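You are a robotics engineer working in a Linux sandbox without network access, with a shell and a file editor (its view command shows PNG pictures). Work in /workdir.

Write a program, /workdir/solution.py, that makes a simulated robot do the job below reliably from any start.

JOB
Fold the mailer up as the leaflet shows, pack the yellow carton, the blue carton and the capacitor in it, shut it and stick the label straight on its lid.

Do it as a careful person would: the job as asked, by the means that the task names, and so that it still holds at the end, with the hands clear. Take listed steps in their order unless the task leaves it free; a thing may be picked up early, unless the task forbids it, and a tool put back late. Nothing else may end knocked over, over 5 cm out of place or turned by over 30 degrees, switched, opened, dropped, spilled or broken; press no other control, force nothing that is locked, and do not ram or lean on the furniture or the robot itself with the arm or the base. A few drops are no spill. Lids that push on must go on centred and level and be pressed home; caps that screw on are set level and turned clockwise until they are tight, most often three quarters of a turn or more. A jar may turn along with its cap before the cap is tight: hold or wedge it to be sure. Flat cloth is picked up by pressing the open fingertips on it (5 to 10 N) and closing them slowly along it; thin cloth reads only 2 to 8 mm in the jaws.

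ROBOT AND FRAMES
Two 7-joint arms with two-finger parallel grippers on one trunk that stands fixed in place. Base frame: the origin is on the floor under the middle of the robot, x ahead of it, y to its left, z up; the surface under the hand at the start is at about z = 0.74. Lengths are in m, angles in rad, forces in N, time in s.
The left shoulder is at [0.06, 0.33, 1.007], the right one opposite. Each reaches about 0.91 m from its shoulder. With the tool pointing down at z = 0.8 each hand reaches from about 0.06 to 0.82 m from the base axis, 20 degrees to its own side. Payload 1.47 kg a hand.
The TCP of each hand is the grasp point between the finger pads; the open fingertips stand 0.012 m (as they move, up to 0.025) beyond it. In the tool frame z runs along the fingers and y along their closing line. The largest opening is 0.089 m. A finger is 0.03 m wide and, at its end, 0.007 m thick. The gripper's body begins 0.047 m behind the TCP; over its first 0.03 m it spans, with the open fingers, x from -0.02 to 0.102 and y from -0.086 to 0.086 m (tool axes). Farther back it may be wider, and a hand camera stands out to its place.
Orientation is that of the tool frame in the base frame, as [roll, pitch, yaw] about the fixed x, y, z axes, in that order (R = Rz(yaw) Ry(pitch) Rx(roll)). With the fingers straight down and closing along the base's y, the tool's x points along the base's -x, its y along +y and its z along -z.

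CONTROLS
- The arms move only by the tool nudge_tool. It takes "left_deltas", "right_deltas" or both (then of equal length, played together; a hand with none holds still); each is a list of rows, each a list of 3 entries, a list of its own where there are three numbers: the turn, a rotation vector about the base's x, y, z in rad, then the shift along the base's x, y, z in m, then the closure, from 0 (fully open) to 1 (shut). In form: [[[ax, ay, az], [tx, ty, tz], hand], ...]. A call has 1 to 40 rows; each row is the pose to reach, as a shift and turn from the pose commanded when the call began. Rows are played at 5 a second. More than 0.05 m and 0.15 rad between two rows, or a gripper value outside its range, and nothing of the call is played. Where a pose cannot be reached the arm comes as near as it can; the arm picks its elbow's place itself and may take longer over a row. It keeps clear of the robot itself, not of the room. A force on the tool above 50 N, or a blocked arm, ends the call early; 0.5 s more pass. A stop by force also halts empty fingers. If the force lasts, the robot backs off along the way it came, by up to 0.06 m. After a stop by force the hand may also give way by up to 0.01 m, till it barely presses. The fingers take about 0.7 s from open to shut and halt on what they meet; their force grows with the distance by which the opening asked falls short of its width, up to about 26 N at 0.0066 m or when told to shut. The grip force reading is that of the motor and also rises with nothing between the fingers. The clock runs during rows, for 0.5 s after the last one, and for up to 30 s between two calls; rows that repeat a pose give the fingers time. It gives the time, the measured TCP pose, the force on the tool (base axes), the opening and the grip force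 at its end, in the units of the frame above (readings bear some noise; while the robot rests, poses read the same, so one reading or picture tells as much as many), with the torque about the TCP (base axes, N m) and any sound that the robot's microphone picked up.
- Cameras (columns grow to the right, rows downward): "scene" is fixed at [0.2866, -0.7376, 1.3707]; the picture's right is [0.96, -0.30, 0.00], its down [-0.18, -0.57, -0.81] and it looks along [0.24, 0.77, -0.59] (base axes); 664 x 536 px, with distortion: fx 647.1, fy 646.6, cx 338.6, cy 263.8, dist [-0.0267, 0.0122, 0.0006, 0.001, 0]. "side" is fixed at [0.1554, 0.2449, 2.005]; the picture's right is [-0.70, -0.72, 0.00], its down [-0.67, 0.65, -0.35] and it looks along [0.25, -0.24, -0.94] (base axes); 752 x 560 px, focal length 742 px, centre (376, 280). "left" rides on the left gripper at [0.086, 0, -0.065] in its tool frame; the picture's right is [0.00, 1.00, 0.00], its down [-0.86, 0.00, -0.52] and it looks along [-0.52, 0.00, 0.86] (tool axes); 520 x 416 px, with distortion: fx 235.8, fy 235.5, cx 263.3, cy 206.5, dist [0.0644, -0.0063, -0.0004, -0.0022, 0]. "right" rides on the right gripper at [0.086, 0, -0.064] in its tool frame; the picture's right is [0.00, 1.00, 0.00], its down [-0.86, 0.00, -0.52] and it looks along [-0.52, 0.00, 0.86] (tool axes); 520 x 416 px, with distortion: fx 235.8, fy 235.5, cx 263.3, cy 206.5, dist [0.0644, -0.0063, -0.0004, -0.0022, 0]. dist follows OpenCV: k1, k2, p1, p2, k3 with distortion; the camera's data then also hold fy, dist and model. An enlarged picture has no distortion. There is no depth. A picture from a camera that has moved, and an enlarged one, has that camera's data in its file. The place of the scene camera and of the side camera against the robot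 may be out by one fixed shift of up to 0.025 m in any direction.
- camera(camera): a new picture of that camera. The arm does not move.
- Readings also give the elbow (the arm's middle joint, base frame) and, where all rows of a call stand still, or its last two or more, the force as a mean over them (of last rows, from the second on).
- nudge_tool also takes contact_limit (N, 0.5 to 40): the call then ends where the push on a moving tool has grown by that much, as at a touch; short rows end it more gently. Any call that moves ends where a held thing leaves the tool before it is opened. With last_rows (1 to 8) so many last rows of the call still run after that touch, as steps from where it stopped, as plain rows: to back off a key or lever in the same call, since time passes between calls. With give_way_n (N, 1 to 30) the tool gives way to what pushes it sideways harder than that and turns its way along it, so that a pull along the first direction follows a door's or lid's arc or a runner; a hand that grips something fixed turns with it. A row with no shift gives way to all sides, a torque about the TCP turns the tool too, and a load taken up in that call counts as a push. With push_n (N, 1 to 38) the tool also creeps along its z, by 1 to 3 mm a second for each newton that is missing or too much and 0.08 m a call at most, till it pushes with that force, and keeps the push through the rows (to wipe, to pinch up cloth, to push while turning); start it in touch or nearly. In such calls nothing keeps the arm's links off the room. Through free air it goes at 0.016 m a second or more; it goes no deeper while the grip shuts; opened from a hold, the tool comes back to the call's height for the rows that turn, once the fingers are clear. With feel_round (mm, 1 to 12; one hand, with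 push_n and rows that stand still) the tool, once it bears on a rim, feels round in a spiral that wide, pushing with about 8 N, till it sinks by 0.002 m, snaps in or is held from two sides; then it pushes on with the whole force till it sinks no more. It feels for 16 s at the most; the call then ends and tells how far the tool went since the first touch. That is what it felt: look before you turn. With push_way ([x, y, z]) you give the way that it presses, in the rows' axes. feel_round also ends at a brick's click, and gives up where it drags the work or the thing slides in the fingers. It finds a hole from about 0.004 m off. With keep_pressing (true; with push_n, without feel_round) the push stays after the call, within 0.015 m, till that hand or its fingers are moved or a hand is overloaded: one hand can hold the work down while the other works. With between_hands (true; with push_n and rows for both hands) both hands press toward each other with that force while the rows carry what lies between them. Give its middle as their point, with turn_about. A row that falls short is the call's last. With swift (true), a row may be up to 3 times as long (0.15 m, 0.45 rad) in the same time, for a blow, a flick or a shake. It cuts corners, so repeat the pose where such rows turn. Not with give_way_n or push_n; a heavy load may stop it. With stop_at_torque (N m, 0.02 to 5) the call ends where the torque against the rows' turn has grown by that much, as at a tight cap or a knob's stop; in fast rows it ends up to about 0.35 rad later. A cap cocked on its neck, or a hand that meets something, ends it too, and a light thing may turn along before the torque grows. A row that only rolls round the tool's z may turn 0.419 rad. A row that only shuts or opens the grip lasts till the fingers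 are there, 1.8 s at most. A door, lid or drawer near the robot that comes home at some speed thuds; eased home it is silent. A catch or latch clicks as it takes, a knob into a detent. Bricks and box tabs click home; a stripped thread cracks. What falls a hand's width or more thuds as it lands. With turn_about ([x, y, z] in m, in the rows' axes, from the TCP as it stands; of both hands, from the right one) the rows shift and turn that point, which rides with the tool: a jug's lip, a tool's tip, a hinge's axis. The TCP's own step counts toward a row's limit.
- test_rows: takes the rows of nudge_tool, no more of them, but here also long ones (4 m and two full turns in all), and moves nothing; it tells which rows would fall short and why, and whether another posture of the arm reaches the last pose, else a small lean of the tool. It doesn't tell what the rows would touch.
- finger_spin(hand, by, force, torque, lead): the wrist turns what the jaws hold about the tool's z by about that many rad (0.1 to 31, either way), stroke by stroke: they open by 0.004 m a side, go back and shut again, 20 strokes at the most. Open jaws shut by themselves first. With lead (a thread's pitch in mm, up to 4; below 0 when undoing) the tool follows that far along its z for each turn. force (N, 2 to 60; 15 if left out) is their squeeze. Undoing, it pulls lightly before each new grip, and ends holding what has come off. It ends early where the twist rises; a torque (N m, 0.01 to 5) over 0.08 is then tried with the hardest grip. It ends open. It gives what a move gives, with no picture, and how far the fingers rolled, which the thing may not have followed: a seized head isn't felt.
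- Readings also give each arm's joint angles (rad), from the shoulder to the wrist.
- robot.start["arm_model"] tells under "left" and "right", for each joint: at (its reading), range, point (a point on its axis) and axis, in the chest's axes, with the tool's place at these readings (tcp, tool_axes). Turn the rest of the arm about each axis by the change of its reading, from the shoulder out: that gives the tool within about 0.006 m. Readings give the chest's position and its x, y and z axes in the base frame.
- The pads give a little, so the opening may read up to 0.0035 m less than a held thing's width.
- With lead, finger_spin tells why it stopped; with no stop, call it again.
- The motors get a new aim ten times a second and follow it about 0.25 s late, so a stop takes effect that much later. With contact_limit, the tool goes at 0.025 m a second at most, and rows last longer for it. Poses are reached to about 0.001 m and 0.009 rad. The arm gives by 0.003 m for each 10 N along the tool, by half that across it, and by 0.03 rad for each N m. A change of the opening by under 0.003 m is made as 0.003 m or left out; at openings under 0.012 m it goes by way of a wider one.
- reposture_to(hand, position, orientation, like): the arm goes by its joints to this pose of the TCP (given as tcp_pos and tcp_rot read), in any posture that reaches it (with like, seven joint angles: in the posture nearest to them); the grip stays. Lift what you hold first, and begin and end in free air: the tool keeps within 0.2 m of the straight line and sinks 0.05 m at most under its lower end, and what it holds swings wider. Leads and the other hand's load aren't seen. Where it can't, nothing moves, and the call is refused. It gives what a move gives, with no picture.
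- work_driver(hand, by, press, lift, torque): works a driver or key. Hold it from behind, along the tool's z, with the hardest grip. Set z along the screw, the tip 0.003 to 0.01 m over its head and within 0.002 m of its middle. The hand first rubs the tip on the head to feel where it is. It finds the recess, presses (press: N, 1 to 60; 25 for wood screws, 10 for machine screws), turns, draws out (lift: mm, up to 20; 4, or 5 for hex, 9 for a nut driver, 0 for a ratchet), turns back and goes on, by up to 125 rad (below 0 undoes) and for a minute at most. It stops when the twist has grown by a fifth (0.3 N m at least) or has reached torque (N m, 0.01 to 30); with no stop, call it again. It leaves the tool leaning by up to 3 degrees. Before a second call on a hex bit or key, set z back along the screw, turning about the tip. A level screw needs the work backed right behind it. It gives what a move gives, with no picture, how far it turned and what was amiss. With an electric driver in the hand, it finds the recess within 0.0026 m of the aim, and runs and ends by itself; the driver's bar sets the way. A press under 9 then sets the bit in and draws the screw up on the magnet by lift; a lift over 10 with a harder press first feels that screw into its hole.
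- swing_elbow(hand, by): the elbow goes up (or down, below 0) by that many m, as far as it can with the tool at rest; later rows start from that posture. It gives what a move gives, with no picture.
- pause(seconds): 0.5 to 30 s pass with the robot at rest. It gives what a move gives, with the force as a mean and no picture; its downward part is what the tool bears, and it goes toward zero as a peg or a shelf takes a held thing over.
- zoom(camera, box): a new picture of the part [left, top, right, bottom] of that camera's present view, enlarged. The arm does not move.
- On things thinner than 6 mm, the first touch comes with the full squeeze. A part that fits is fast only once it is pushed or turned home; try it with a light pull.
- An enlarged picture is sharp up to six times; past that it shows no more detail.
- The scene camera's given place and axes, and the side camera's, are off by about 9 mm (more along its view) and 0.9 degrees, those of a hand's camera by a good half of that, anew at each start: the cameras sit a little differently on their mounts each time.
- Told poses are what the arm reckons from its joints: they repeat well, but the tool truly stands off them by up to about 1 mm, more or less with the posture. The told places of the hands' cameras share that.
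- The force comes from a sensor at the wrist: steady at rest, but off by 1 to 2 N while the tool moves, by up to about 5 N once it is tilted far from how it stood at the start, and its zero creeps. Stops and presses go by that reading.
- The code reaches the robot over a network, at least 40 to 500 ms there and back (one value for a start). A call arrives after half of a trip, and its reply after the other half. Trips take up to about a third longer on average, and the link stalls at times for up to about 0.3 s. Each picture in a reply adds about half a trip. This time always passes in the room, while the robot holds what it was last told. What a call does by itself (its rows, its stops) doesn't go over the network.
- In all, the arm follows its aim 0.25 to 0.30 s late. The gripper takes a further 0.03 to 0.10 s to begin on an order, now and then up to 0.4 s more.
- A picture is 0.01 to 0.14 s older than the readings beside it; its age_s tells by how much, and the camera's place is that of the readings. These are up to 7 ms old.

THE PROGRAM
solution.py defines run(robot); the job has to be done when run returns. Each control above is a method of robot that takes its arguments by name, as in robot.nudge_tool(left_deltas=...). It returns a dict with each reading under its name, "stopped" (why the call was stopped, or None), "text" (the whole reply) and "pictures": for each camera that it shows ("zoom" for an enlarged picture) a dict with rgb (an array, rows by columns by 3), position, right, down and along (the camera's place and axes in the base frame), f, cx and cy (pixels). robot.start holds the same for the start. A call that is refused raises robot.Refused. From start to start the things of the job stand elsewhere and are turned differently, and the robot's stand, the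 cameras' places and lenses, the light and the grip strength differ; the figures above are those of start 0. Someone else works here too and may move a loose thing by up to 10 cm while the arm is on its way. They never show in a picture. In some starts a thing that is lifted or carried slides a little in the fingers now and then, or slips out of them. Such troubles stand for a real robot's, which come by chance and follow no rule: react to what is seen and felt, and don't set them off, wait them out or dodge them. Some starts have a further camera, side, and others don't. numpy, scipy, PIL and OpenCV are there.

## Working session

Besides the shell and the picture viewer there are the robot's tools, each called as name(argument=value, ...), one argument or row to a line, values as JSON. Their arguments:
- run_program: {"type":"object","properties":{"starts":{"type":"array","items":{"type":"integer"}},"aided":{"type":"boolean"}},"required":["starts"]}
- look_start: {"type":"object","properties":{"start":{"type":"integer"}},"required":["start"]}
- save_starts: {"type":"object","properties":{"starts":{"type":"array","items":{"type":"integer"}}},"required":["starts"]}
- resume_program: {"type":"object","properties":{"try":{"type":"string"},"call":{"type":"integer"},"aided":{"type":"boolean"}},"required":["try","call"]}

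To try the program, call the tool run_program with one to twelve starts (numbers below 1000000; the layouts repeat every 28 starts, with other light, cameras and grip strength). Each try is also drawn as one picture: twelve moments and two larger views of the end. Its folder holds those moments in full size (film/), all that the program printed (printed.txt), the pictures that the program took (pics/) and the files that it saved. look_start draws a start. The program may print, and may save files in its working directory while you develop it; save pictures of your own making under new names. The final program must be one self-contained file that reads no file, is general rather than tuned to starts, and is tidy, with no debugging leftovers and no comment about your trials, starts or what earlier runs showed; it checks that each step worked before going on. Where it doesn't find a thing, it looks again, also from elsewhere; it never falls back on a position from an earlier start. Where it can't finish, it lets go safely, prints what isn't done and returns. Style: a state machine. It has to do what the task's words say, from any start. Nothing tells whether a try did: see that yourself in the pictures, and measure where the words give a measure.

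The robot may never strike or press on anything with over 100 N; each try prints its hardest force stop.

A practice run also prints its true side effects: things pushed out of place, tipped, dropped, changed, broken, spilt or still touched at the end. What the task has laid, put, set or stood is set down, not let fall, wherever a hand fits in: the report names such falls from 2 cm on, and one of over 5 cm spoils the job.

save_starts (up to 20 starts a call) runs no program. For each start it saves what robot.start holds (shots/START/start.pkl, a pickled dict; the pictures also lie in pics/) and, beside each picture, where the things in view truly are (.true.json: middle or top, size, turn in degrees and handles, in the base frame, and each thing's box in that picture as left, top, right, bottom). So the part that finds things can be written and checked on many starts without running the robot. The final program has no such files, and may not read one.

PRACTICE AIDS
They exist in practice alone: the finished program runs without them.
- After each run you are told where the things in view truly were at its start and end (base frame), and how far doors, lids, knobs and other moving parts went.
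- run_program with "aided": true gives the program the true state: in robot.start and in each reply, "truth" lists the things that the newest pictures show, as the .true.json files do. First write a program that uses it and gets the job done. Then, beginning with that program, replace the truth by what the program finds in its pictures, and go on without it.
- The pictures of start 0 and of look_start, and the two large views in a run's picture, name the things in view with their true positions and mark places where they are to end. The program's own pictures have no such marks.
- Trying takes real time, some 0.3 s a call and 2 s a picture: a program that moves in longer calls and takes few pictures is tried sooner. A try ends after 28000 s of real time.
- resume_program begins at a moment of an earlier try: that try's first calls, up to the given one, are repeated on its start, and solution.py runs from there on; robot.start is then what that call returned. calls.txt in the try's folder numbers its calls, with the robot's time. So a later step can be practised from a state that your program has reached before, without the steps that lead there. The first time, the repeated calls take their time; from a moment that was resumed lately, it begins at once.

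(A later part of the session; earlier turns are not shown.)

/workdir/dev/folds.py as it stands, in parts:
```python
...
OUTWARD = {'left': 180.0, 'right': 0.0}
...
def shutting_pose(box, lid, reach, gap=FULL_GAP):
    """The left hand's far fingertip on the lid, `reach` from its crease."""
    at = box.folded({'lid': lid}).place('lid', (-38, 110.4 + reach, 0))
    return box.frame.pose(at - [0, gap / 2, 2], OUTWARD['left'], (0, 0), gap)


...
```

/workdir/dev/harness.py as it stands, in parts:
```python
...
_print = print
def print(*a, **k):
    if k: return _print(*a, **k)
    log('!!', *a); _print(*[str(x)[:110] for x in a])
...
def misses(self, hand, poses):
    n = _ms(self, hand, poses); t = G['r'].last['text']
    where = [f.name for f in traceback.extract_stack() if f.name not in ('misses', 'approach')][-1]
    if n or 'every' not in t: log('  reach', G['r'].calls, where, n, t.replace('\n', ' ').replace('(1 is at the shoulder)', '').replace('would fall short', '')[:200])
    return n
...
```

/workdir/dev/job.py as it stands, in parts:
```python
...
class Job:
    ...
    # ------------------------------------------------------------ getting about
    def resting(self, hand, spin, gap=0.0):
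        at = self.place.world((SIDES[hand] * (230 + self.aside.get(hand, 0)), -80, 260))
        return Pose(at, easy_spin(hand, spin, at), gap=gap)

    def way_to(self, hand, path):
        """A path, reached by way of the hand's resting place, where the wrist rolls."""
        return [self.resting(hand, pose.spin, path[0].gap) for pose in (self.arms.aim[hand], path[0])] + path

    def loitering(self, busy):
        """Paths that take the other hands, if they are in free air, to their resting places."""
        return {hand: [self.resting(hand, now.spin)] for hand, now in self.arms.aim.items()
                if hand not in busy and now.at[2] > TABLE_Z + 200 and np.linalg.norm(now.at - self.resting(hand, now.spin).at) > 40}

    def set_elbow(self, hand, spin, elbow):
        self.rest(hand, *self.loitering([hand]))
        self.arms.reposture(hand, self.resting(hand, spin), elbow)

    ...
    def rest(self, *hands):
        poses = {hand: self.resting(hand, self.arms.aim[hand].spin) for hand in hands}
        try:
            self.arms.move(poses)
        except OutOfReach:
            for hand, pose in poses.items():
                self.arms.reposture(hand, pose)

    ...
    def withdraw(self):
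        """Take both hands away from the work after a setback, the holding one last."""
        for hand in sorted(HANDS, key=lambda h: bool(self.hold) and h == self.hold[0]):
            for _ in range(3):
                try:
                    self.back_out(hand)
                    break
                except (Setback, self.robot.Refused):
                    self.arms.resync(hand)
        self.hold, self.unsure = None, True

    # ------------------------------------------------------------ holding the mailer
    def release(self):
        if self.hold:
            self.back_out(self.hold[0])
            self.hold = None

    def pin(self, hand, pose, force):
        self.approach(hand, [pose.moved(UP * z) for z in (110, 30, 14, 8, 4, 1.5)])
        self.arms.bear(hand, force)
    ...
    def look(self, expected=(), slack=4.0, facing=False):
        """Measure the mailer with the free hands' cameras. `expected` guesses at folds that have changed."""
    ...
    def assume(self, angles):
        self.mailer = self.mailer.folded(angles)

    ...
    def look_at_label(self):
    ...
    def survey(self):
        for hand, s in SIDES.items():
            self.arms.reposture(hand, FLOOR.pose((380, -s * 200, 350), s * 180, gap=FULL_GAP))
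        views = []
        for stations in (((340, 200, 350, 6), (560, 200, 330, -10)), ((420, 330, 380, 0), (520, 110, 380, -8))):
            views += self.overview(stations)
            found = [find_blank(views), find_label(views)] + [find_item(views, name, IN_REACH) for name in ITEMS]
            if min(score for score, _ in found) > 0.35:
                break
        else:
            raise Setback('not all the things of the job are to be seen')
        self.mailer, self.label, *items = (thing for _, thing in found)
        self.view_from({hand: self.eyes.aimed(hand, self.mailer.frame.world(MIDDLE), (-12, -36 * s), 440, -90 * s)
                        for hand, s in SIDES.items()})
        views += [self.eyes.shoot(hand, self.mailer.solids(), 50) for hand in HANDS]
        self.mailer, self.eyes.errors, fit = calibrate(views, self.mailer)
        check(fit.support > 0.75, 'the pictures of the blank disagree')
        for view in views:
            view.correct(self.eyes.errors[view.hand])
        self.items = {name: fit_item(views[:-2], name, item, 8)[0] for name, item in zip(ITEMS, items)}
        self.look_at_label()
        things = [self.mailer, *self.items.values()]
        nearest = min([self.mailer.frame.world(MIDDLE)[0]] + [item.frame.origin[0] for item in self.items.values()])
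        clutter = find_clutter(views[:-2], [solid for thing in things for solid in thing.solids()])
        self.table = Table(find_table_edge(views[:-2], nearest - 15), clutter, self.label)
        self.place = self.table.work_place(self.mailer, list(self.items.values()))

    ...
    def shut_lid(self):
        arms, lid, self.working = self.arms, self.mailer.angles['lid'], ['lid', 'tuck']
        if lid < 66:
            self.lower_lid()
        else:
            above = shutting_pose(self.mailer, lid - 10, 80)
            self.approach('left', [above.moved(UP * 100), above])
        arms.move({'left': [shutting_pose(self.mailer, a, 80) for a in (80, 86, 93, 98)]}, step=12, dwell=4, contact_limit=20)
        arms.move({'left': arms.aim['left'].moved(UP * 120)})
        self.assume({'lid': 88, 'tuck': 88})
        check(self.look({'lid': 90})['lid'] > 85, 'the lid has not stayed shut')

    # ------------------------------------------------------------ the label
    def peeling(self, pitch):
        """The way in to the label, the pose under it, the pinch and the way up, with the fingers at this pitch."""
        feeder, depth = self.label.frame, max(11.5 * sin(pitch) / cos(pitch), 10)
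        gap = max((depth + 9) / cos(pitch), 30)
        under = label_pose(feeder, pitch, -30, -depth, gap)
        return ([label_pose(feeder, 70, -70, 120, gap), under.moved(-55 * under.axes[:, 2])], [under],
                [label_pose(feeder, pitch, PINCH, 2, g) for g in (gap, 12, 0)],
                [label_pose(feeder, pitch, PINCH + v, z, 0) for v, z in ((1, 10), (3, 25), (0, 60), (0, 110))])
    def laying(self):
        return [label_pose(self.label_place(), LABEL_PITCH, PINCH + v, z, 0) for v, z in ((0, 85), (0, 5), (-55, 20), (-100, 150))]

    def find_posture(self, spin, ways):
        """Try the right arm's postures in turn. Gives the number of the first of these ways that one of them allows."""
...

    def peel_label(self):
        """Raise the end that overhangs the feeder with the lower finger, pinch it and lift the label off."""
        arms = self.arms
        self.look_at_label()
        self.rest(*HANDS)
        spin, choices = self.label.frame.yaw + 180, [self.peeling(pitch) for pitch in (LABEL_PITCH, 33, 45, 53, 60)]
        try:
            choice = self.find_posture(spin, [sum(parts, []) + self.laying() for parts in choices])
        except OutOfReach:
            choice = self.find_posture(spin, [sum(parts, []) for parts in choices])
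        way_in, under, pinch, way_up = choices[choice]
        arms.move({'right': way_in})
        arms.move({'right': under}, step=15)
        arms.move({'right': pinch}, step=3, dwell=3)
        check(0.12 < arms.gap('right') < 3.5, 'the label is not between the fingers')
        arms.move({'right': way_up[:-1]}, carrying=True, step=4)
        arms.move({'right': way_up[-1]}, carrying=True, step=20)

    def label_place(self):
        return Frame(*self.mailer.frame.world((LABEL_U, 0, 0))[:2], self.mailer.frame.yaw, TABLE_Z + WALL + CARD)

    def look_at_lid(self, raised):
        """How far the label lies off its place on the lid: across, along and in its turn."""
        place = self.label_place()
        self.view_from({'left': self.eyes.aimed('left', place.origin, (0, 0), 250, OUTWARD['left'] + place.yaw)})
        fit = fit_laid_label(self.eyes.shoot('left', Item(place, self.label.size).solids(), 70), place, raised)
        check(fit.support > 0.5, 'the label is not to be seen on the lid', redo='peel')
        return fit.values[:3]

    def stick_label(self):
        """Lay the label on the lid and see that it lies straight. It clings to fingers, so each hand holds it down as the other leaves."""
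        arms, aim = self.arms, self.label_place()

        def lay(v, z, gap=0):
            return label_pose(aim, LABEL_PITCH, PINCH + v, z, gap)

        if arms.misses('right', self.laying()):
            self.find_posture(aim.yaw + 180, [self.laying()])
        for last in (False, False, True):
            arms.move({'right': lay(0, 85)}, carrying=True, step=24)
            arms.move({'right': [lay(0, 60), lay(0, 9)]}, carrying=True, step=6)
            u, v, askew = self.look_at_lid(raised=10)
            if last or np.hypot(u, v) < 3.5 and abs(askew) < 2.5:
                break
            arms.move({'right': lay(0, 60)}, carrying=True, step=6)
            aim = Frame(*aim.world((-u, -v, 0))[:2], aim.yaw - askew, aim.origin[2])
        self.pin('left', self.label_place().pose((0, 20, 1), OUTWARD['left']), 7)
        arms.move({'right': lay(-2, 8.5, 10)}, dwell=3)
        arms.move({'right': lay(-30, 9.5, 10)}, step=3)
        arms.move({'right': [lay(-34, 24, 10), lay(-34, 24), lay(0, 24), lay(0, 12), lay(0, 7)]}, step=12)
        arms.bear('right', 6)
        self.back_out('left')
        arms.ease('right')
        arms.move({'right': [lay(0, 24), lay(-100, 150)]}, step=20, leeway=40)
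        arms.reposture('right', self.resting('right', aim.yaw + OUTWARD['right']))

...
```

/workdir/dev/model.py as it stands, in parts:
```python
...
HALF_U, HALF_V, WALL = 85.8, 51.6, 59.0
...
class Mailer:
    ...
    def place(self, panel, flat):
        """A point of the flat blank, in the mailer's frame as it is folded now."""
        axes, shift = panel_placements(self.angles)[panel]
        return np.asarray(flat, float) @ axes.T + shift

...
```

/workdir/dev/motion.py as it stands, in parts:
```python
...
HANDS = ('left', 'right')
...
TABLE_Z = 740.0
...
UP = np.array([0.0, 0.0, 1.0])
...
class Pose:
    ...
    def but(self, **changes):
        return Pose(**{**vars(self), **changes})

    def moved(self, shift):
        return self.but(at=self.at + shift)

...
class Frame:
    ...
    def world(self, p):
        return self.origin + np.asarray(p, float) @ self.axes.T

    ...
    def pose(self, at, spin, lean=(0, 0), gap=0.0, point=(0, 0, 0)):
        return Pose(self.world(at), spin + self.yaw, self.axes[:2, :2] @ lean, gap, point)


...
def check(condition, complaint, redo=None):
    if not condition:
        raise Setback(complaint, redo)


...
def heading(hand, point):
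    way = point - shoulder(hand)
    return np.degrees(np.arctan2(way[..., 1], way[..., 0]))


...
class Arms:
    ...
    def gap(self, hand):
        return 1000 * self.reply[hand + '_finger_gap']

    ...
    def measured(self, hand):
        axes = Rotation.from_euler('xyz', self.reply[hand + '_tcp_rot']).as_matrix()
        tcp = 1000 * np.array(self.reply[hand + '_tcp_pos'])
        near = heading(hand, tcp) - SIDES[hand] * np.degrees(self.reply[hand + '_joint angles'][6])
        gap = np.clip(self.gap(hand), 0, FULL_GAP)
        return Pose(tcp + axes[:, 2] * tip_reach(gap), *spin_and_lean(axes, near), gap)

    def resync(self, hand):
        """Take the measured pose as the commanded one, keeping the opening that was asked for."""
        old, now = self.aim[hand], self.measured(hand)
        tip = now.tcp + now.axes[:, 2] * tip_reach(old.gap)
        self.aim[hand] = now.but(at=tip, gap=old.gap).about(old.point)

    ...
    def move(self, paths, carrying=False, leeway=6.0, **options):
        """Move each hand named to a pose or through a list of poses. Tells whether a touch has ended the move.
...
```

```bash
cd /workdir; sed -n '/== peel/,$p' runs/078_start67/log.txt | head -30 | cut -c1-300; cat dev/kin.py
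```

```text
== peel call 449 t1176 real1519 J [-66,-28,49,128,45,69,61] [42,16,-1,95,10,49,120]
  . 450 t1181 view_from l [-215.4,-112.6,260.1] [-0.2,-0.3,-0.6] g0.0 J[-73,-32,45,127,23,78,58] r [397.3,-93.1,181.3] [1.2,-0,-0.1] g88.8 J[30,-18,-3,147,-27,36,90] | 
  item 451 labe sup 1.00 err [0.5,-0.2,-0.4]
  . 452 t1184 rest l [-215.5,-112.5,260.1] [-0.1,-0.2,-0.5] g0.0 J[-73,-32,45,127,23,78,58] r [242.3,-79.2,259.8] [1.1,0.1,0] g0.0 J[37,6,1,101,0,73,81] | 
  . repo 453 r 0 [37,6,1,101,0,73,81] [32,6,6,101,-1,74,-29] 3.4s
  reach 454 find_posture 1 right hand : row 14 (row 14: the arm would meet the other arm; short by 0.037 m and 0.0 rad; no clear posture reaches the last pose from here; it does with the tool turned by [0.07, 0.192, 0.175] rad 
  reach 455 find_posture 1 right hand : row 14 (row 14: the arm would meet the other arm; short by 0.037 m and 0.0 rad; no clear posture reaches the last pose from here; it does with the tool turned by [0.07, 0.192, 0.175] rad 
  reach 456 find_posture 1 right hand : row 14 (row 14: the arm would meet the other arm; short by 0.037 m and 0.0 rad; no clear posture reaches the last pose from here; it does with the tool turned by [0.07, 0.192, 0.175] rad 
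  reach 457 find_posture 1 right hand : row 14 (row 14: the arm would meet the other arm; short by 0.037 m and 0.0 rad; no clear posture reaches the last pose from here; it does with the tool turned by [0.07, 0.192, 0.175] rad 
  reach 458 find_posture 1 right hand : row 14 (row 14: the arm would meet the other arm; short by 0.037 m and 0.0 rad; no clear posture reaches the last pose from here; it does with the tool turned by [0.07, 0.192, 0.175] rad 
  . repo 459 r 1 [32,6,6,101,-1,74,-29] [67,7,-31,101,4,74,-32] 3.9s
  reach 460 find_posture 1 right hand : row 14 (row 14: the arm would meet the other arm; short by 0.037 m and 0.0 rad; no clear posture reaches the last pose from here; it does with the tool turned by [0.07, 0.192, 0.175] rad 
  reach 461 find_posture 1 right hand : row 14 (row 14: the arm would meet the other arm; short by 0.037 m and 0.0 rad; no clear posture reaches the last pose from here; it does with the tool turned by [0.07, 0.192, 0.175] rad 
  reach 462 find_posture 1 right hand : row 14 (row 14: the arm would meet the other arm; short by 0.037 m and 0.0 rad; no clear posture reaches the last pose from here; it does with the tool turned by [0.07, 0.192, 0.175] rad 
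  reach 463 find_posture 1 right hand : row 14 (row 14: the arm would meet the other arm; short by 0.037 m and 0.0 rad; no clear posture reaches the last pose from here; it does with the tool turned by [0.07, 0.192, 0.175] rad 
  reach 464 find_posture 1 right hand : row 14 (row 14: the arm would meet the other arm; short by 0.037 m and 0.0 rad; no clear posture reaches the last pose from here; it does with the tool turned by [0.07, 0.192, 0.175] rad 
  . repo 465 r -1 [67,7,-31,101,4,74,-32] [-72,-29,93,99,30,81,-51] 6.0s
  reach 466 find_posture 1 right hand : row 14 (row 14: the arm would meet the other arm; short by 0.034 m and 0.0 rad; no clear posture reaches the last pose from here; it does with the tool turned by [-0.017, 0.262, 0.0] rad 
  reach 467 find_posture 1 right hand : row 14 (row 14: the arm would meet the other arm; short by 0.035 m and 0.0 rad; no clear posture reaches the last pose from here; it does with the tool turned by [-0.017, 0.262, 0.0] rad 
  reach 468 find_posture 1 right hand : row 14 (row 14: the arm would meet the other arm; short by 0.032 m and 0.0 rad; no clear posture reaches the last pose from here; it does with the tool turned by [-0.017, 0.262, 0.0] rad 
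  reach 469 find_posture 1 right hand : row 14 (row 14: the arm would meet the other arm; short by 0.032 m and 0.0 rad; no clear posture reaches the last pose from here; it does with the tool turned by [-0.017, 0.262, 0.0] rad 
  reach 470 find_posture 1 right hand : row 14 (row 14: the arm would meet the other arm; short by 0.032 m and 0.0 rad; no clear posture reaches the last pose from here; it does with the tool turned by [-0.017, 0.262, 0.0] rad 
  . repo 471 r 0 [-72,-29,93,99,30,81,-51] [35,6,3,100,0,74,-30] 5.5s
  . 473 t1207 peel_label r [390.3,-106,99.5] [1.2,-0.7,-0.6] g29.9 J[23,5,32,154,-94,68,67] | LAB [421.1,-36.3,76] yaw-24 tilt 0 
  . 474 t1209 peel_label r [412,-59.2,79.9] [1.3,-0.8,-1.1] g29.9 J[19,12,26,150,-106,67,69] | LAB [421.1,-36.3,76] yaw-24 tilt 0 
  . 475 t1212 peel_label r [412.5,-57.2,77.9] [1.1,-0.9,-0] g0.5 J[19,13,26,150,-106,67,69] | LAB [419,-39.3,82] yaw-24 tilt 48 
  . 476 t1217 peel_label r [412.9,-57.1,135.8] [1.2,-0.7,-0.8] g0.5 J[18,-0,26,152,-100,60,60] | LAB [419,-39.3,123] yaw-24 tilt 46 
  . 477 t1218 peel_label r [412.3,-57.7,185.8] [1.4,-0.7,-1.1] g0.5 J[18,-11,25,153,-93,54,50] | LAB [419,-40.3,173] yaw-24 tilt 46 
== stick call 477 t1218 real1568 J [-73,-32,45,127,23,78,58] [18,-11,25,153,-93,54,50]
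  reach 478 stick_label 1 right hand : row 4 (row 4: the arm would meet the other arm; short by 0.036 m and 0.0 rad; no clear posture reaches the last pose from here; it does with the tool turned by [0.07, 0.192, 0.175] rad ab
import numpy as np, pickle
from scipy.spatial.transform import Rotation as Rot
def rv(v):
    v=np.asarray(v,float); a=np.linalg.norm(v)
    if a<1e-12: return np.eye(3)
    k=v/a; K=np.array([[0,-k[2],k[1]],[k[2],0,-k[0]],[-k[1],k[0],0]])
    return np.eye(3)+np.sin(a)*K+(1-np.cos(a))*K@K
def logR(R): return Rot.from_matrix(R).as_rotvec()
class Kin:
    def __init__(s,m,chest=(0,0,1.007)):
        s.q0=np.array(m['at']); s.lim=np.array(m['range']); s.P=np.array(m['point'])+chest
        s.A=np.array(m['axis']); s.A/=np.linalg.norm(s.A,axis=1)[:,None]
        s.tcp=np.array(m['tcp'])+chest; s.R0=Rot.from_matrix(np.array(m['tool_axes']).T).as_matrix()
    def fk(s,q):
        R=np.eye(3); t=np.zeros(3); P=[];A=[]
        for i in range(7):
            P.append(R@s.P[i]+t); A.append(R@s.A[i])
            Q=rv(s.A[i]*(q[i]-s.q0[i])); t=t+R@(s.P[i]-Q@s.P[i]); R=R@Q
        return R@s.tcp+t,R@s.R0,np.array(P),np.array(A)
    def ik(s,p,R,q,n=60,qn=None):
        q=np.array(q,float)
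        for k in range(n):
            pp,RR,P,A=s.fk(q)
            e=np.r_[p-pp,0.3*logR(R@RR.T)]
            if np.linalg.norm(e)<1e-4 and (qn is None or k>15): return q,True
            J=np.vstack([np.cross(A,pp-P).T,0.3*A.T])
            Jp=J.T@np.linalg.inv(J@J.T+1e-4*np.eye(6))
            d=Jp@e
            if qn is not None and k<n-10: d+=0.2*(np.eye(7)-Jp@J)@(qn-q)
            m=np.abs(d).max()
            if m>0.3: d*=0.3/m
            q=np.clip(q+d,s.lim[:,0],s.lim[:,1])
        return q,np.linalg.norm(e)<1e-3
if __name__=='__main__':
    d=pickle.load(open('shots/0/start.pkl','rb'))
    for h in ('left','right'):
        K=Kin(d['arm_model'][h]); p,R,P,A=K.fk(np.zeros(7)); print(h,p.round(4),R.round(2),P.round(4),A.round(2),sep='\n')
```

```bash
cd /workdir; sed -n '/== stick call 477/,$p' runs/078_start67/log.txt | grep -a repo | head -4; cat dev/build.py; ls runs/078_start57/state_s*
```

```text
  . repo 479 r 0 [18,-11,25,153,-93,54,50] [31,6,7,101,-0,74,-53] 3.7s
  . repo 481 r 1 [31,6,7,101,-0,74,-53] [31,6,7,101,-0,74,-53] 0.0s
  . repo 483 r -1 [31,6,7,101,-0,74,-53] [19,6,21,100,-3,74,-52] 2.9s
  . repo 491 r 0 [25,16,21,96,2,48,126] [34,6,4,100,-1,74,-54] 6.6s
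#!/usr/bin/env python3
"""build.py [final] [stop=STATE] [fails=N] [resume=path/state_NAME_CALL.pkl] -> solution.py"""
import sys,os,base64,zlib
os.chdir('/workdir'); o=dict(a.split('=',1) if '=' in a else (a,1) for a in sys.argv[1:])
s=''.join(open('dev/%s.py'%f).read() for f in ('motion','model','vision','plan','folds','job'))
if 'final' not in o:
    first,blob='survey','None'
    if 'resume' in o:
        first=o.get('first') or ' '.join(os.path.basename(o['resume'])[:-4].split('_')[1:-1])
        blob='__import__("zlib").decompress(__import__("base64").b64decode(%r))'%base64.b64encode(zlib.compress(open(o['resume'],'rb').read())).decode()
    s+=open('dev/harness.py').read()+'\nSTOP=%r; MAXFAIL=%d; FIRST=%r\nRESUME=%s\n'%(o.get('stop'),int(o.get('fails',0)),first,blob)
    if 'patch' in o: s+=open(o['patch']).read()
open('solution.py','w').write(s); compile(s,'solution.py','exec'); print(len(s.split('\n')),'lines')
runs/078_start57/state_shut_347.pkl
runs/078_start57/state_smooth_392.pkl
runs/078_start57/state_smooth_411.pkl
runs/078_start57/state_smooth_433.pkl
runs/078_start57/state_smooth_455.pkl
runs/078_start57/state_smooth_477.pkl
runs/078_start57/state_smooth_499.pkl
runs/078_start57/state_stick_373.pkl
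runs/078_start57/state_survey_2.pkl
```

```bash
cd /workdir; cp -r dev dev_bak_078; python3 - <<'E'
p='/workdir/dev/job.py'; s=open(p).read()
old=s[s.index("        arms.move({'left': [shutting_pose(self.mailer, a, 80) for a in (80, 86, 93, 98)]}"):s.index("    # ------------------------------------------------------------ the label")]
new='''        for limit in (20, 26, 32):
            arms.move({'left': [shutting_pose(self.mailer, a, 80) for a in (80, 86, 93, 98)]}, step=12, dwell=4, contact_limit=limit)
            down = arms.measured('left').at[2] < TABLE_Z + WALL
            if down:
                break
        arms.move({'left': arms.aim['left'].moved(UP * 120)})
        self.assume({'lid': 88 if down else 78, 'tuck': 88})
        check(down and self.look({'lid': 90})['lid'] > 85, 'the lid does not stay shut')

'''
s=s.replace(old,new)
s=s.replace("""        self.rest(*HANDS)
        spin, choices =""","""        self.set_elbow('left', self.place.yaw + OUTWARD['left'], 1)
        spin, choices =""")
s=s.replace("""        check(0.12 < arms.gap('right') < 3.5, 'the label is not between the fingers')
""","""        check(self.holds_label(), 'the label is not between the fingers')
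""")
s=s.replace("""    def peel_label(self):
""","""    def holds_label(self):
        return 0.15 < self.arms.gap('right') < 3.5

    def peel_label(self):
""")
s=s.replace("""        if arms.misses('right', self.laying()):
            self.find_posture(aim.yaw + 180, [self.laying()])
""","""        if not self.holds_label():
            return
        if arms.misses('right', self.laying()):
            self.find_posture(aim.yaw + 180, [self.laying(), self.laying()[:-1]])
""")
s=s.replace("""        arms.move({'right': [lay(-34, 24, 10), lay(-34, 24), lay(0, 24), lay(0, 12), lay(0, 7)]}, step=12)
""","""        arms.move({'right': [lay(-34, 24, 10), lay(-34, 24)]}, step=12, dwell=3)
        check(not self.holds_label(), 'the label has stayed between the fingers')
        arms.move({'right': [lay(0, 24), lay(0, 12), lay(0, 7)]}, step=12)
""")
open(p,'w').write(s)
E
grep -n "WALL\b.*=\|^HALF\|^WALL\|CARD.*=" dev/model.py | head; grep -a -h 'stick_label.* r \[' runs/078_start{62,64,65,66,68,70,71,74,77}/log.txt | grep -ao 'r \[[^]]*\] \[[^]]*\] g[0-9.]*' | awk '{print $4}' | sort | uniq -c
cat > /tmp/p.py <<'E'

def explore(self):
    a = self.arms; r = self.robot
    a.resync('right')
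    aim = self.label_place()
    def tryit(tag, pose, elbow=0, like=True):
        way, s = heading('right', pose.at), 1
        lk = [s * way + 70 * elbow, -15 - 25 * abs(elbow), -55 * elbow, 124, -32 * elbow, 77, s * (way - pose.spin) + 28 * elbow]
        try:
            z = r.reposture_to(hand='right', position=(pose.tcp / 1000).tolist(), orientation=Rotation.from_matrix(pose.axes).as_euler('xyz').tolist(), **({'like': np.radians(lk).tolist()} if like else {}))
            _print(tag, 'OK', np.round(np.degrees(z['right_joint angles']))); return True
        except r.Refused as e:
            _print(tag, 'refused', str(e)[:260]); return False
    p = self.resting('right', aim.yaw)
    for tag, q, e, lk in [('plain', p, 0, True), ('out', p, 1, True), ('in', p, -1, True), ('high', p.moved(UP * 100), 0, True), ('far', p.moved([100, 0, 0]), 0, True), ('side', p.moved([0, -120, 0]), 0, True), ('spin', p.but(spin=p.spin + 90), 0, True), ('free', p, 0, False)]:
        if tryit(tag, q, e, lk): break
    raise Halt
Job.stick_label = explore
E
python3 dev/build.py resume=runs/078_start57/state_smooth_392.pkl first=stick patch=/tmp/p.py
```

```text
5:CARD = 3.0
6:HALF_U, HALF_V, WALL = 85.8, 51.6, 59.0
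     18 g0.0
      4 g0.3
     10 g0.4
      4 g0.5
      8 g10.0
      4 g10.1
      6 g9.9
2151 lines
```

```bash
cd /workdir; sed -i "s/down = arms.measured('left').at\[2\] < TABLE_Z + WALL$/down = arms.measured('left').at[2] < TABLE_Z + WALL + 2/" dev/job.py; sed -n 390,394p runs/078_start57/calls.txt | cut -c1-300; python3 dev/build.py resume=runs/078_start57/state_smooth_392.pkl first=stick patch=/tmp/p.py
```

```text
390 954.8 s nudge_tool
391 957.8 s nudge_tool
392 962.3 s nudge_tool
393 964.1 s nudge_tool
394 965.1 s nudge_tool
2151 lines
```

resume_program(
  try="runs/078_start57",
  call=391,
  aided=true,
)

```text
start 57: the program ran to its end; ended at 960 s after 8 calls; force stops 0; side effects: sp label is still touched; picture: runs/079_start57/film.png
truly, at the start (base frame, m): mailer middle [0.518, 0.068, 0.741], turned -98.0 degrees; yellow carton middle [0.786, 0.303, 0.749], turned 27.0 degrees; mailer inside top [0.522, 0.068, 0.743], turned -98.0 degrees; blue carton middle [0.709, 0.259, 0.748], turned 84.0 degrees; capacitor middle [0.509, 0.395, 0.749], turned 121.0 degrees; label middle [0.694, -0.235, 0.816], turned -69.0 degrees; mailer right inner wall middle [0.494, -0.11, 0.741], turned to -0.0 degrees (shut 90.0, open 0.0); mailer right wall top middle [0.498, -0.079, 0.741], turned to -0.0 degrees (shut 90.0, open 0.0); mailer right outer wall middle [0.503, -0.046, 0.741], turned to -0.0 degrees (shut 90.0, open 0.0); mailer right front ear middle [0.425, -0.025, 0.741], turned to -0.0 degrees (shut 90.0, open 0.0); mailer right back ear middle [0.583, -0.046, 0.741], turned to 0.0 degrees (shut 90.0, open 0.0); mailer front wall middle [0.438, 0.079, 0.741], turned to -0.0 degrees (shut 90.0, open 0.0); mailer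 back wall middle [0.599, 0.057, 0.741], turned to -0.0 degrees (shut 90.0, open 0.0); mailer right lid wing middle [0.664, -0.049, 0.741], turned to 0.0 degrees (shut 90.0, open 0.0); mailer left front ear middle [0.454, 0.183, 0.741], turned to -0.0 degrees (shut 90.0, open 0.0); mailer left wall top middle [0.538, 0.215, 0.741], turned to -0.0 degrees (shut 90.0, open 0.0)
truly, at the end (base frame, m): mailer middle [0.494, 0.004, 0.741], turned -94.0 degrees; yellow carton middle [0.496, 0.046, 0.752], turned -5.0 degrees; mailer inside top [0.498, 0.004, 0.743], turned -94.0 degrees; blue carton middle [0.488, -0.041, 0.751], turned -3.0 degrees; capacitor middle [0.495, 0.0, 0.752], turned -3.0 degrees; label middle [0.409, -0.007, 0.939], turned -94.0 degrees; mailer front wall middle [0.442, 0.007, 0.771], turned to 89.7 degrees (shut 90.0, open 0.0); mailer tuck flap middle [0.445, 0.007, 0.771], turned to 88.1 degrees (shut 90.0, open 0.0); mailer lid middle [0.494, 0.004, 0.799], turned to 91.5 degrees (shut 90.0, open 0.0); mailer right wall top middle [0.488, -0.079, 0.8], turned to 91.8 degrees (shut 90.0, open 0.0); mailer right front ear middle [0.459, -0.077, 0.77], turned to 89.4 degrees (shut 90.0, open 0.0); mailer left wall top middle [0.499, 0.087, 0.8], turned to 91.7 degrees (shut 90.0, open 0.0); mailer right lid wing middle [0.49, -0.069, 0.777], turned to 94.4 degrees (shut 90.0, open 0.0); mailer right inner wall middle [0.489, -0.075, 0.772], turned to 87.5 degrees (shut 90.0, open 0.0); mailer left front ear middle [0.47, 0.088, 0.77], turned to 89.4 degrees (shut 90.0, open 0.0); mailer right outer wall middle [0.488, -0.082, 0.771], turned to 89.5 degrees (shut 90.0, open 0.0)
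truly, parts that move: mailer right inner wall turns from 90 (shut) to 0 (open) degrees: -0 at the start, -0 to 108.6 on the way, 87.5 at the end; mailer right wall top turns from 90 (shut) to 0 (open) degrees: -0 at the start, -0.9 to 99.4 on the way, 91.8 at the end; mailer right outer wall turns from 90 (shut) to 0 (open) degrees: -0 at the start, -0 to 90.4 on the way, 89.5 at the end; mailer right front ear turns from 90 (shut) to 0 (open) degrees: -0 at the start, -5.5 to 150.2 on the way, 89.4 at the end; mailer right back ear turns from 90 (shut) to 0 (open) degrees: 0 at the start, -19.6 to 137.7 on the way, 89.4 at the end; mailer front wall turns from 90 (shut) to 0 (open) degrees: -0 at the start, -0 to 138.7 on the way, 89.7 at the end; mailer back wall turns from 90 (shut) to 0 (open) degrees: -0 at the start, -0 to 145 on the way, 90.8 at the end; mailer right lid wing turns from 90 (shut) to 0 (open) degrees: 0 at the start, 0 to 160.8 on the way, 94.4 at the end
plain refused it found no way there; nothing moved
out refused it found no way there; nothing moved
in refused it found no way there; nothing moved
high refused it found no way there; nothing moved
far refused it found no way there; nothing moved
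side refused it found no way there; nothing moved
spin refused it found no way there; nothing moved
free refused it found no way there; nothing moved
```

```bash
cd /workdir; python3 - <<'E'
s=open('/tmp/p.py').read()
i=s.index("    for tag, q, e, lk in"); j=s.index("    raise Halt")
s=s[:i]+'''    p0 = a.aim['right']
    for tag, q in [('fwd', p0.moved([80, 0, 0])), ('up', p0.moved(UP * 80)), ('side', p0.moved([0, -100, 0])), ('all', p0.moved([80, -100, 60]))]:
        a.move({'right': q}, leeway=60)
        _print(np.round(np.degrees(a.reply['right_joint angles'])))
        if tryit(tag, p): break
'''+s[j:]
open('/tmp/p.py','w').write(s)
E
python3 dev/build.py resume=runs/078_start57/state_smooth_392.pkl first=stick patch=/tmp/p.py
```

```text
2154 lines
```

resume_program(
  try="runs/078_start57",
  call=391,
  aided=true,
)

```text
start 57: the program ran to its end; ended at 966 s after 8 calls; force stops 0; side effects: sp label is still touched; picture: runs/080_start57/film.png
truly, at the start (base frame, m): mailer middle [0.518, 0.068, 0.741], turned -98.0 degrees; yellow carton middle [0.786, 0.303, 0.749], turned 27.0 degrees; mailer inside top [0.522, 0.068, 0.743], turned -98.0 degrees; blue carton middle [0.709, 0.259, 0.748], turned 84.0 degrees; capacitor middle [0.509, 0.395, 0.749], turned 121.0 degrees; label middle [0.694, -0.235, 0.816], turned -69.0 degrees; mailer right inner wall middle [0.494, -0.11, 0.741], turned to -0.0 degrees (shut 90.0, open 0.0); mailer right wall top middle [0.498, -0.079, 0.741], turned to -0.0 degrees (shut 90.0, open 0.0); mailer right outer wall middle [0.503, -0.046, 0.741], turned to -0.0 degrees (shut 90.0, open 0.0); mailer right front ear middle [0.425, -0.025, 0.741], turned to -0.0 degrees (shut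 90.0, open 0.0); mailer right back ear middle [0.583, -0.046, 0.741], turned to 0.0 degrees (shut 90.0, open 0.0); mailer front wall middle [0.438, 0.079, 0.741], turned to -0.0 degrees (shut 90.0, open 0.0); mailer back wall middle [0.599, 0.057, 0.741], turned to -0.0 degrees (shut 90.0, open 0.0); mailer right lid wing middle [0.664, -0.049, 0.741], turned to 0.0 degrees (shut 90.0, open 0.0); mailer left front ear middle [0.454, 0.183, 0.741], turned to -0.0 degrees (shut 90.0, open 0.0); mailer left wall top middle [0.538, 0.215, 0.741], turned to -0.0 degrees (shut 90.0, open 0.0)
truly, at the end (base frame, m): label middle [0.488, -0.106, 0.999], turned -94.0 degrees; mailer right wall top middle [0.488, -0.079, 0.8], turned to 91.8 degrees (shut 90.0, open 0.0); mailer right lid wing middle [0.49, -0.069, 0.777], turned to 94.4 degrees (shut 90.0, open 0.0); mailer lid middle [0.494, 0.004, 0.799], turned to 91.5 degrees (shut 90.0, open 0.0); mailer right outer wall middle [0.488, -0.082, 0.771], turned to 89.5 degrees (shut 90.0, open 0.0); mailer right inner wall middle [0.489, -0.075, 0.772], turned to 87.5 degrees (shut 90.0, open 0.0); mailer front wall middle [0.442, 0.007, 0.771], turned to 89.7 degrees (shut 90.0, open 0.0); mailer tuck flap middle [0.445, 0.007, 0.771], turned to 88.1 degrees (shut 90.0, open 0.0); mailer left wall top middle [0.499, 0.087, 0.8], turned to 91.7 degrees (shut 90.0, open 0.0); mailer back wall middle [0.545, 0.001, 0.771], turned to 90.8 degrees (shut 90.0, open 0.0); mailer left outer wall middle [0.499, 0.09, 0.771], turned to 89.5 degrees (shut 90.0, open 0.0); mailer left lid wing middle [0.499, 0.076, 0.777], turned to 96.0 degrees (shut 90.0, open 0.0); mailer left inner wall middle [0.498, 0.083, 0.772], turned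 to 87.6 degrees (shut 90.0, open 0.0); label feeder middle [0.74, -0.217, 0.777], turned -69.0 degrees
truly, parts that move: mailer right inner wall turns from 90 (shut) to 0 (open) degrees: -0 at the start, -0 to 87.5 on the way, 87.5 at the end; mailer right wall top turns from 90 (shut) to 0 (open) degrees: -0 at the start, -0 to 91.8 on the way, 91.8 at the end; mailer right outer wall turns from 90 (shut) to 0 (open) degrees: -0 at the start, -0 to 89.5 on the way, 89.5 at the end; mailer right front ear turns from 90 (shut) to 0 (open) degrees: -0 at the start, -0 to -0 on the way, -0 at the end; mailer right back ear turns from 90 (shut) to 0 (open) degrees: 0 at the start, 0 to 0 on the way, 0 at the end; mailer front wall turns from 90 (shut) to 0 (open) degrees: -0 at the start, -0 to 89.7 on the way, 89.7 at the end; mailer back wall turns from 90 (shut) to 0 (open) degrees: -0 at the start, -0 to 90.8 on the way, 90.8 at the end; mailer right lid wing turns from 90 (shut) to 0 (open) degrees: 0 at the start, 0 to 94.4 on the way, 94.4 at the end
[  48.   27.   25.  125.   83.  -73. -124.]
fwd refused it found no way there; nothing moved
[  52.   14.   32.  125.   98.  -78. -134.]
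up refused it found no way there; nothing moved
[  49.   10.   30.  153.   89.  -72. -109.]
side refused it found no way there; nothing moved
[  41.    3.   23.  143.   85.  -61. -127.]
all refused it found no way there; nothing moved
```

```bash
cd /workdir; python3 - <<'E'
p='/workdir/dev/job.py'; s=open(p).read()
def rep(a,b):
    global s
    assert s.count(a)==1,(a,s.count(a)); s=s.replace(a,b)
rep("""    def resting(self, hand, spin, gap=0.0):
""","""    def resting(self, hand, spin, gap=0.0):
        if self.hold == (hand, 'label'):
            return self.arms.aim[hand].but(at=self.place.world((200, 40, 240)))
""")
rep('''        """Take both hands away from the work after a setback, the holding one last."""
''','''        """Take both hands away from the work after a setback, the holding one last. Only the label is not let go."""
''')
rep("""        self.hold, self.unsure = None, True
""","""        self.unsure = True
        if self.hold != ('right', 'label') or not self.holds_label():
            self.hold = None
""")
rep("""        self.look_at_label()
        self.set_elbow('left', self.place.yaw + OUTWARD['left'], 1)
""","""        if self.hold:
            return
        self.look_at_label()
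        self.rest('right')
        self.set_elbow('left', self.place.yaw + OUTWARD['left'], 1)
""")
rep("""        check(self.holds_label(), 'the label is not between the fingers')
""","""        check(self.holds_label(), 'the label is not between the fingers')
        self.hold = 'right', 'label'
""")
rep("""'the label is not to be seen on the lid', redo='peel')""","""'the label is not to be seen on the lid', redo='peel')""")
rep("""        if not self.holds_label():
            return
        if arms.misses""","""        if not self.hold:
            return
        if arms.misses""")
rep("""        check(not self.holds_label(), 'the label has stayed between the fingers')
""","""        check(not self.holds_label(), 'the label has stayed between the fingers')
        self.hold = None
""")
open(p,'w').write(s)
E
sed -n '/def find_posture/,/def smooth_label/p' dev/job.py
```

```text
    def find_posture(self, spin, ways):
        """Try the right arm's postures in turn. Gives the number of the first of these ways that one of them allows."""
        for elbow in (0, 1, -1):
            self.arms.reposture('right', self.resting('right', spin), elbow)
            for k, way in enumerate(ways):
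                if not self.arms.misses('right', way):
                    return k
        raise OutOfReach('no posture of the arm reaches the label\'s places')

    def holds_label(self):
        return 0.15 < self.arms.gap('right') < 3.5

    def peel_label(self):
        """Raise the end that overhangs the feeder with the lower finger, pinch it and lift the label off."""
        arms = self.arms
        if self.hold:
            return
        self.look_at_label()
        self.rest('right')
        self.set_elbow('left', self.place.yaw + OUTWARD['left'], 1)
        spin, choices = self.label.frame.yaw + 180, [self.peeling(pitch) for pitch in (LABEL_PITCH, 33, 45, 53, 60)]
        try:
            choice = self.find_posture(spin, [sum(parts, []) + self.laying() for parts in choices])
        except OutOfReach:
            choice = self.find_posture(spin, [sum(parts, []) for parts in choices])
        way_in, under, pinch, way_up = choices[choice]
        arms.move({'right': way_in})
        arms.move({'right': under}, step=15)
        arms.move({'right': pinch}, step=3, dwell=3)
        check(self.holds_label(), 'the label is not between the fingers')
        self.hold = 'right', 'label'
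        arms.move({'right': way_up[:-1]}, carrying=True, step=4)
        arms.move({'right': way_up[-1]}, carrying=True, step=20)

    def label_place(self):
        return Frame(*self.mailer.frame.world((LABEL_U, 0, 0))[:2], self.mailer.frame.yaw, TABLE_Z + WALL + CARD)

    def look_at_lid(self, raised):
        """How far the label lies off its place on the lid: across, along and in its turn."""
        place = self.label_place()
        self.view_from({'left': self.eyes.aimed('left', place.origin, (0, 0), 250, OUTWARD['left'] + place.yaw)})
        fit = fit_laid_label(self.eyes.shoot('left', Item(place, self.label.size).solids(), 70), place, raised)
        check(fit.support > 0.5, 'the label is not to be seen on the lid', redo='peel')
        return fit.values[:3]

    def stick_label(self):
        """Lay the label on the lid and see that it lies straight. It clings to fingers, so each hand holds it down as the other leaves."""
        arms, aim = self.arms, self.label_place()

        def lay(v, z, gap=0):
            return label_pose(aim, LABEL_PITCH, PINCH + v, z, gap)

        if not self.hold:
            return
        if arms.misses('right', self.laying()):
            self.find_posture(aim.yaw + 180, [self.laying(), self.laying()[:-1]])
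        for last in (False, False, True):
            arms.move({'right': lay(0, 85)}, carrying=True, step=24)
            arms.move({'right': [lay(0, 60), lay(0, 9)]}, carrying=True, step=6)
            u, v, askew = self.look_at_lid(raised=10)
            if last or np.hypot(u, v) < 3.5 and abs(askew) < 2.5:
                break
            arms.move({'right': lay(0, 60)}, carrying=True, step=6)
            aim = Frame(*aim.world((-u, -v, 0))[:2], aim.yaw - askew, aim.origin[2])
        self.pin('left', self.label_place().pose((0, 20, 1), OUTWARD['left']), 7)
        arms.move({'right': lay(-2, 8.5, 10)}, dwell=3)
        arms.move({'right': lay(-30, 9.5, 10)}, step=3)
        arms.move({'right': [lay(-34, 24, 10), lay(-34, 24)]}, step=12, dwell=3)
        check(not self.holds_label(), 'the label has stayed between the fingers')
        self.hold = None
        arms.move({'right': [lay(0, 24), lay(0, 12), lay(0, 7)]}, step=12)
        arms.bear('right', 6)
        self.back_out('left')
        arms.ease('right')
        arms.move({'right': [lay(0, 24), lay(-100, 150)]}, step=20, leeway=40)
        arms.reposture('right', self.resting('right', aim.yaw + OUTWARD['right']))

    def smooth_label(self):
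```

```bash
cd /workdir; python3 - <<'E'
p='/workdir/dev/job.py'; s=open(p).read()
def rep(a,b):
    global s
    assert s.count(a)==1,(a,s.count(a)); s=s.replace(a,b)
rep("""        if self.hold == (hand, 'label'):
            return self.arms.aim[hand].but(at=self.place.world((200, 40, 240)))
""","")
rep("""    def way_to(self, hand, path):
""",'''    def waiting(self, hand):
        """Where a hand goes when it has nothing to do. With the label in it, it stays turned as it is."""
        now = self.arms.aim[hand]
        return now.but(at=self.place.world((200, 40, 240))) if self.hold == (hand, 'label') else self.resting(hand, now.spin)

    def way_to(self, hand, path):
''')
rep("""        return {hand: [self.resting(hand, now.spin)] for hand, now in self.arms.aim.items()
                if hand not in busy and now.at[2] > TABLE_Z + 200 and np.linalg.norm(now.at - self.resting(hand, now.spin).at) > 40}
""","""        return {hand: [self.waiting(hand)] for hand, now in self.arms.aim.items()
                if hand not in busy and now.at[2] > TABLE_Z + 200 and np.linalg.norm(now.at - self.waiting(hand).at) > 40}
""")
rep("""        poses = {hand: self.resting(hand, self.arms.aim[hand].spin) for hand in hands}
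""","""        poses = {hand: self.waiting(hand) for hand in hands}
""")
open(p,'w').write(s)
E
cat dev/model.py; python3 dev/build.py fails=5
```

```text
# ---------------------------------------------------------------- the mailer
# Its frame: u along the base's long side, v from the front wall to the lid, z up.
CARD = 3.0
HALF_U, HALF_V, WALL = 85.8, 51.6, 59.0
EAR_U, WING_U, LID, TUCK = 82.4, 74.7, 99.8, 52.6


def both_halves(half):
    return half + [(-u, v) for u, v in reversed(half)]


def make_panels():
    """name: (parent, a point of the crease, the way the panel lies from it, its flat outline)"""
    ear = [(82.4, 54.6), (125.6, 54.7), (129.9, 58.9), (129.9, 92.7), (105.3, 107.0), (82.4, 108.5)]
    wing = [(74.7, 112.8), (82.0, 113.9), (92.8, 118.3), (106.6, 129.8), (117.6, 144.2), (124.8, 155.7),
            (125.0, 186.0), (74.7, 204.0)]
    tuck = [(70.1, 210.2), (70.1, 242.6), (67.6, 250.6), (64.1, 256.2), (57.0, 261.0), (49.9, 262.8)]
    panels = {
        'base': (None, (0, 0), (0, 1), both_halves([(85.8, -51.6), (85.8, 51.6)])),
        'front': ('base', (0, -51.6), (0, -1), both_halves([(83.0, -110.6), (83.0, -51.6)])),
        'back': ('base', (0, 51.6), (0, 1), both_halves([(83.0, 51.6), (83.0, 110.4)])),
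        'lid': ('back', (0, 110.4), (0, 1), both_halves([(75.3, 110.4), (75.3, 210.2)])),
        'tuck': ('lid', (0, 210.2), (0, 1), both_halves(tuck))}
    for side, s in SIDES.items():
        for name, parent, u, outline in (
                ('front ear', 'front', EAR_U, [(a, -b) for a, b in ear]),
                ('back ear', 'back', EAR_U, ear),
                ('wing', 'lid', WING_U, wing),
                ('outer', 'base', HALF_U, [(85.8, -53.1), (144.9, -53.1), (144.9, 53.1), (85.8, 53.1)]),
                ('top', side + ' outer', 144.9, [(144.9, -49.1), (151.4, -48.8), (151.4, 48.8), (144.9, 49.1)]),
                ('inner', side + ' top', 151.4, [(151.4, -48.8), (208.9, -46.0), (208.9, 46.0), (151.4, 48.8)])):
            panels[f'{side} {name}'] = (parent, (s * u, 0), (s, 0), [(s * a, b) for a, b in outline])
    return panels


def prism(outline, height):
    return np.array([(u, v, z) for z in (0.0, height) for u, v in outline])


def rectangle(length, width, u=0.0, v=0.0):
    return [(u + a * length / 2, v + b * width / 2) for a, b in ((1, 1), (-1, 1), (-1, -1), (1, -1))]


PANELS = make_panels()
SLABS = {name: prism(panel[3], CARD) for name, panel in PANELS.items()}


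def panel_placements(angles):
    """For each panel, the turn and shift that take its points from the flat blank to these folds."""
    placed = {'base': (np.eye(3), np.zeros(3))}
    for name, (parent, crease, way, _) in PANELS.items():
        if parent:
            crease = np.array([*crease, CARD / 2])
            fold = turn(angles.get(name, 0.0) * np.array([way[1], -way[0], 0.0]))
            axes, shift = placed[parent]
            placed[name] = axes @ fold, shift + axes @ (crease - fold @ crease)
    return placed


class Mailer:
    """Where the mailer lies and how far each of its creases is folded."""

    def __init__(self, frame, angles=()):
        self.frame = frame
        self.angles = {name: 0.0 for name in PANELS if name != 'base'}
        self.angles.update(angles)

    def folded(self, changes):
        return Mailer(self.frame, {**self.angles, **changes})

    def place(self, panel, flat):
        """A point of the flat blank, in the mailer's frame as it is folded now."""
        axes, shift = panel_placements(self.angles)[panel]
        return np.asarray(flat, float) @ axes.T + shift

    def inward(self, panel):
        """The way a panel moves when it is folded further."""
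        return panel_placements(self.angles)[panel][0][:, 2]

    def springy(self):
        """The creases that may sag or creep: of what has left the table and is not held by a rolled side."""
        if self.angles['left outer'] > 80:
            return ['lid', 'tuck', 'left wing', 'right wing']
        raised = []
        for name, (parent, *_) in PANELS.items():
            if parent in raised or name in ('front', 'back') and self.angles[name] > 8:
                raised.append(name)
        return raised

    def solids(self):
        return [self.frame.world(SLABS[name] @ axes.T + shift)
                for name, (axes, shift) in panel_placements(self.angles).items()]


# ---------------------------------------------------------------- the other things
ITEMS = {'yellow carton': (58.0, 36.0, 18.0), 'blue carton': (40.0, 40.0, 17.0), 'capacitor': (47.0, 30.0, 19.0)}
LABEL, LABEL_HEIGHT = rectangle(50.0, 68.0), 75.5
FEEDER = rectangle(120.0, 118.0, 0.0, 48.0)
PACK_LEAN = 10.0


class Item:
    """A cuboid; its size is the extent along its frame's axes."""

    def __init__(self, frame, size):
        self.frame, self.size = frame, size

    def solids(self):
        return [self.frame.world(prism(rectangle(*self.size[:2]), self.size[2]))]
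2145 lines
```

```bash
cd /workdir; cat > dev/lint.py <<'E'
import ast,sys,re,collections
src=''.join(open('/workdir/dev/%s.py'%f).read() for f in ('motion','model','vision','plan','folds','job'))
tree=ast.parse(src)
for fn in ast.walk(tree):
    if isinstance(fn,ast.FunctionDef):
        st={n.id for n in ast.walk(fn) if isinstance(n,ast.Name) and isinstance(n.ctx,ast.Store)}|{a.arg for a in fn.args.args}
        ld={n.id for n in ast.walk(fn) if isinstance(n,ast.Name) and isinstance(n.ctx,ast.Load)}
        u=st-ld-{'_','self'}
        if u: print('unused in',fn.name,u)
words=collections.Counter(re.findall(r'\w+',src))
for n in ast.walk(tree):
    if isinstance(n,(ast.FunctionDef,ast.ClassDef)) and words[n.name]<2: print('unused def',n.name)
for n in tree.body:
    if isinstance(n,ast.Assign):
        for t in ast.walk(n):
            if isinstance(t,ast.Name) and isinstance(t.ctx,ast.Store) and words[t.id]<2: print('unused const',t.id)
L=src.split('\n'); print(len(L),'lines; over 120:',sum(len(l)>120 for l in L),'over 130:',sum(len(l)>130 for l in L))
if len(sys.argv)>1:
    for l in L:
        if len(l)>int(sys.argv[1]): print(l)
E
python3 dev/lint.py
```

```text
unused const TUCK
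1995 lines; over 120: 55 over 130: 18
```

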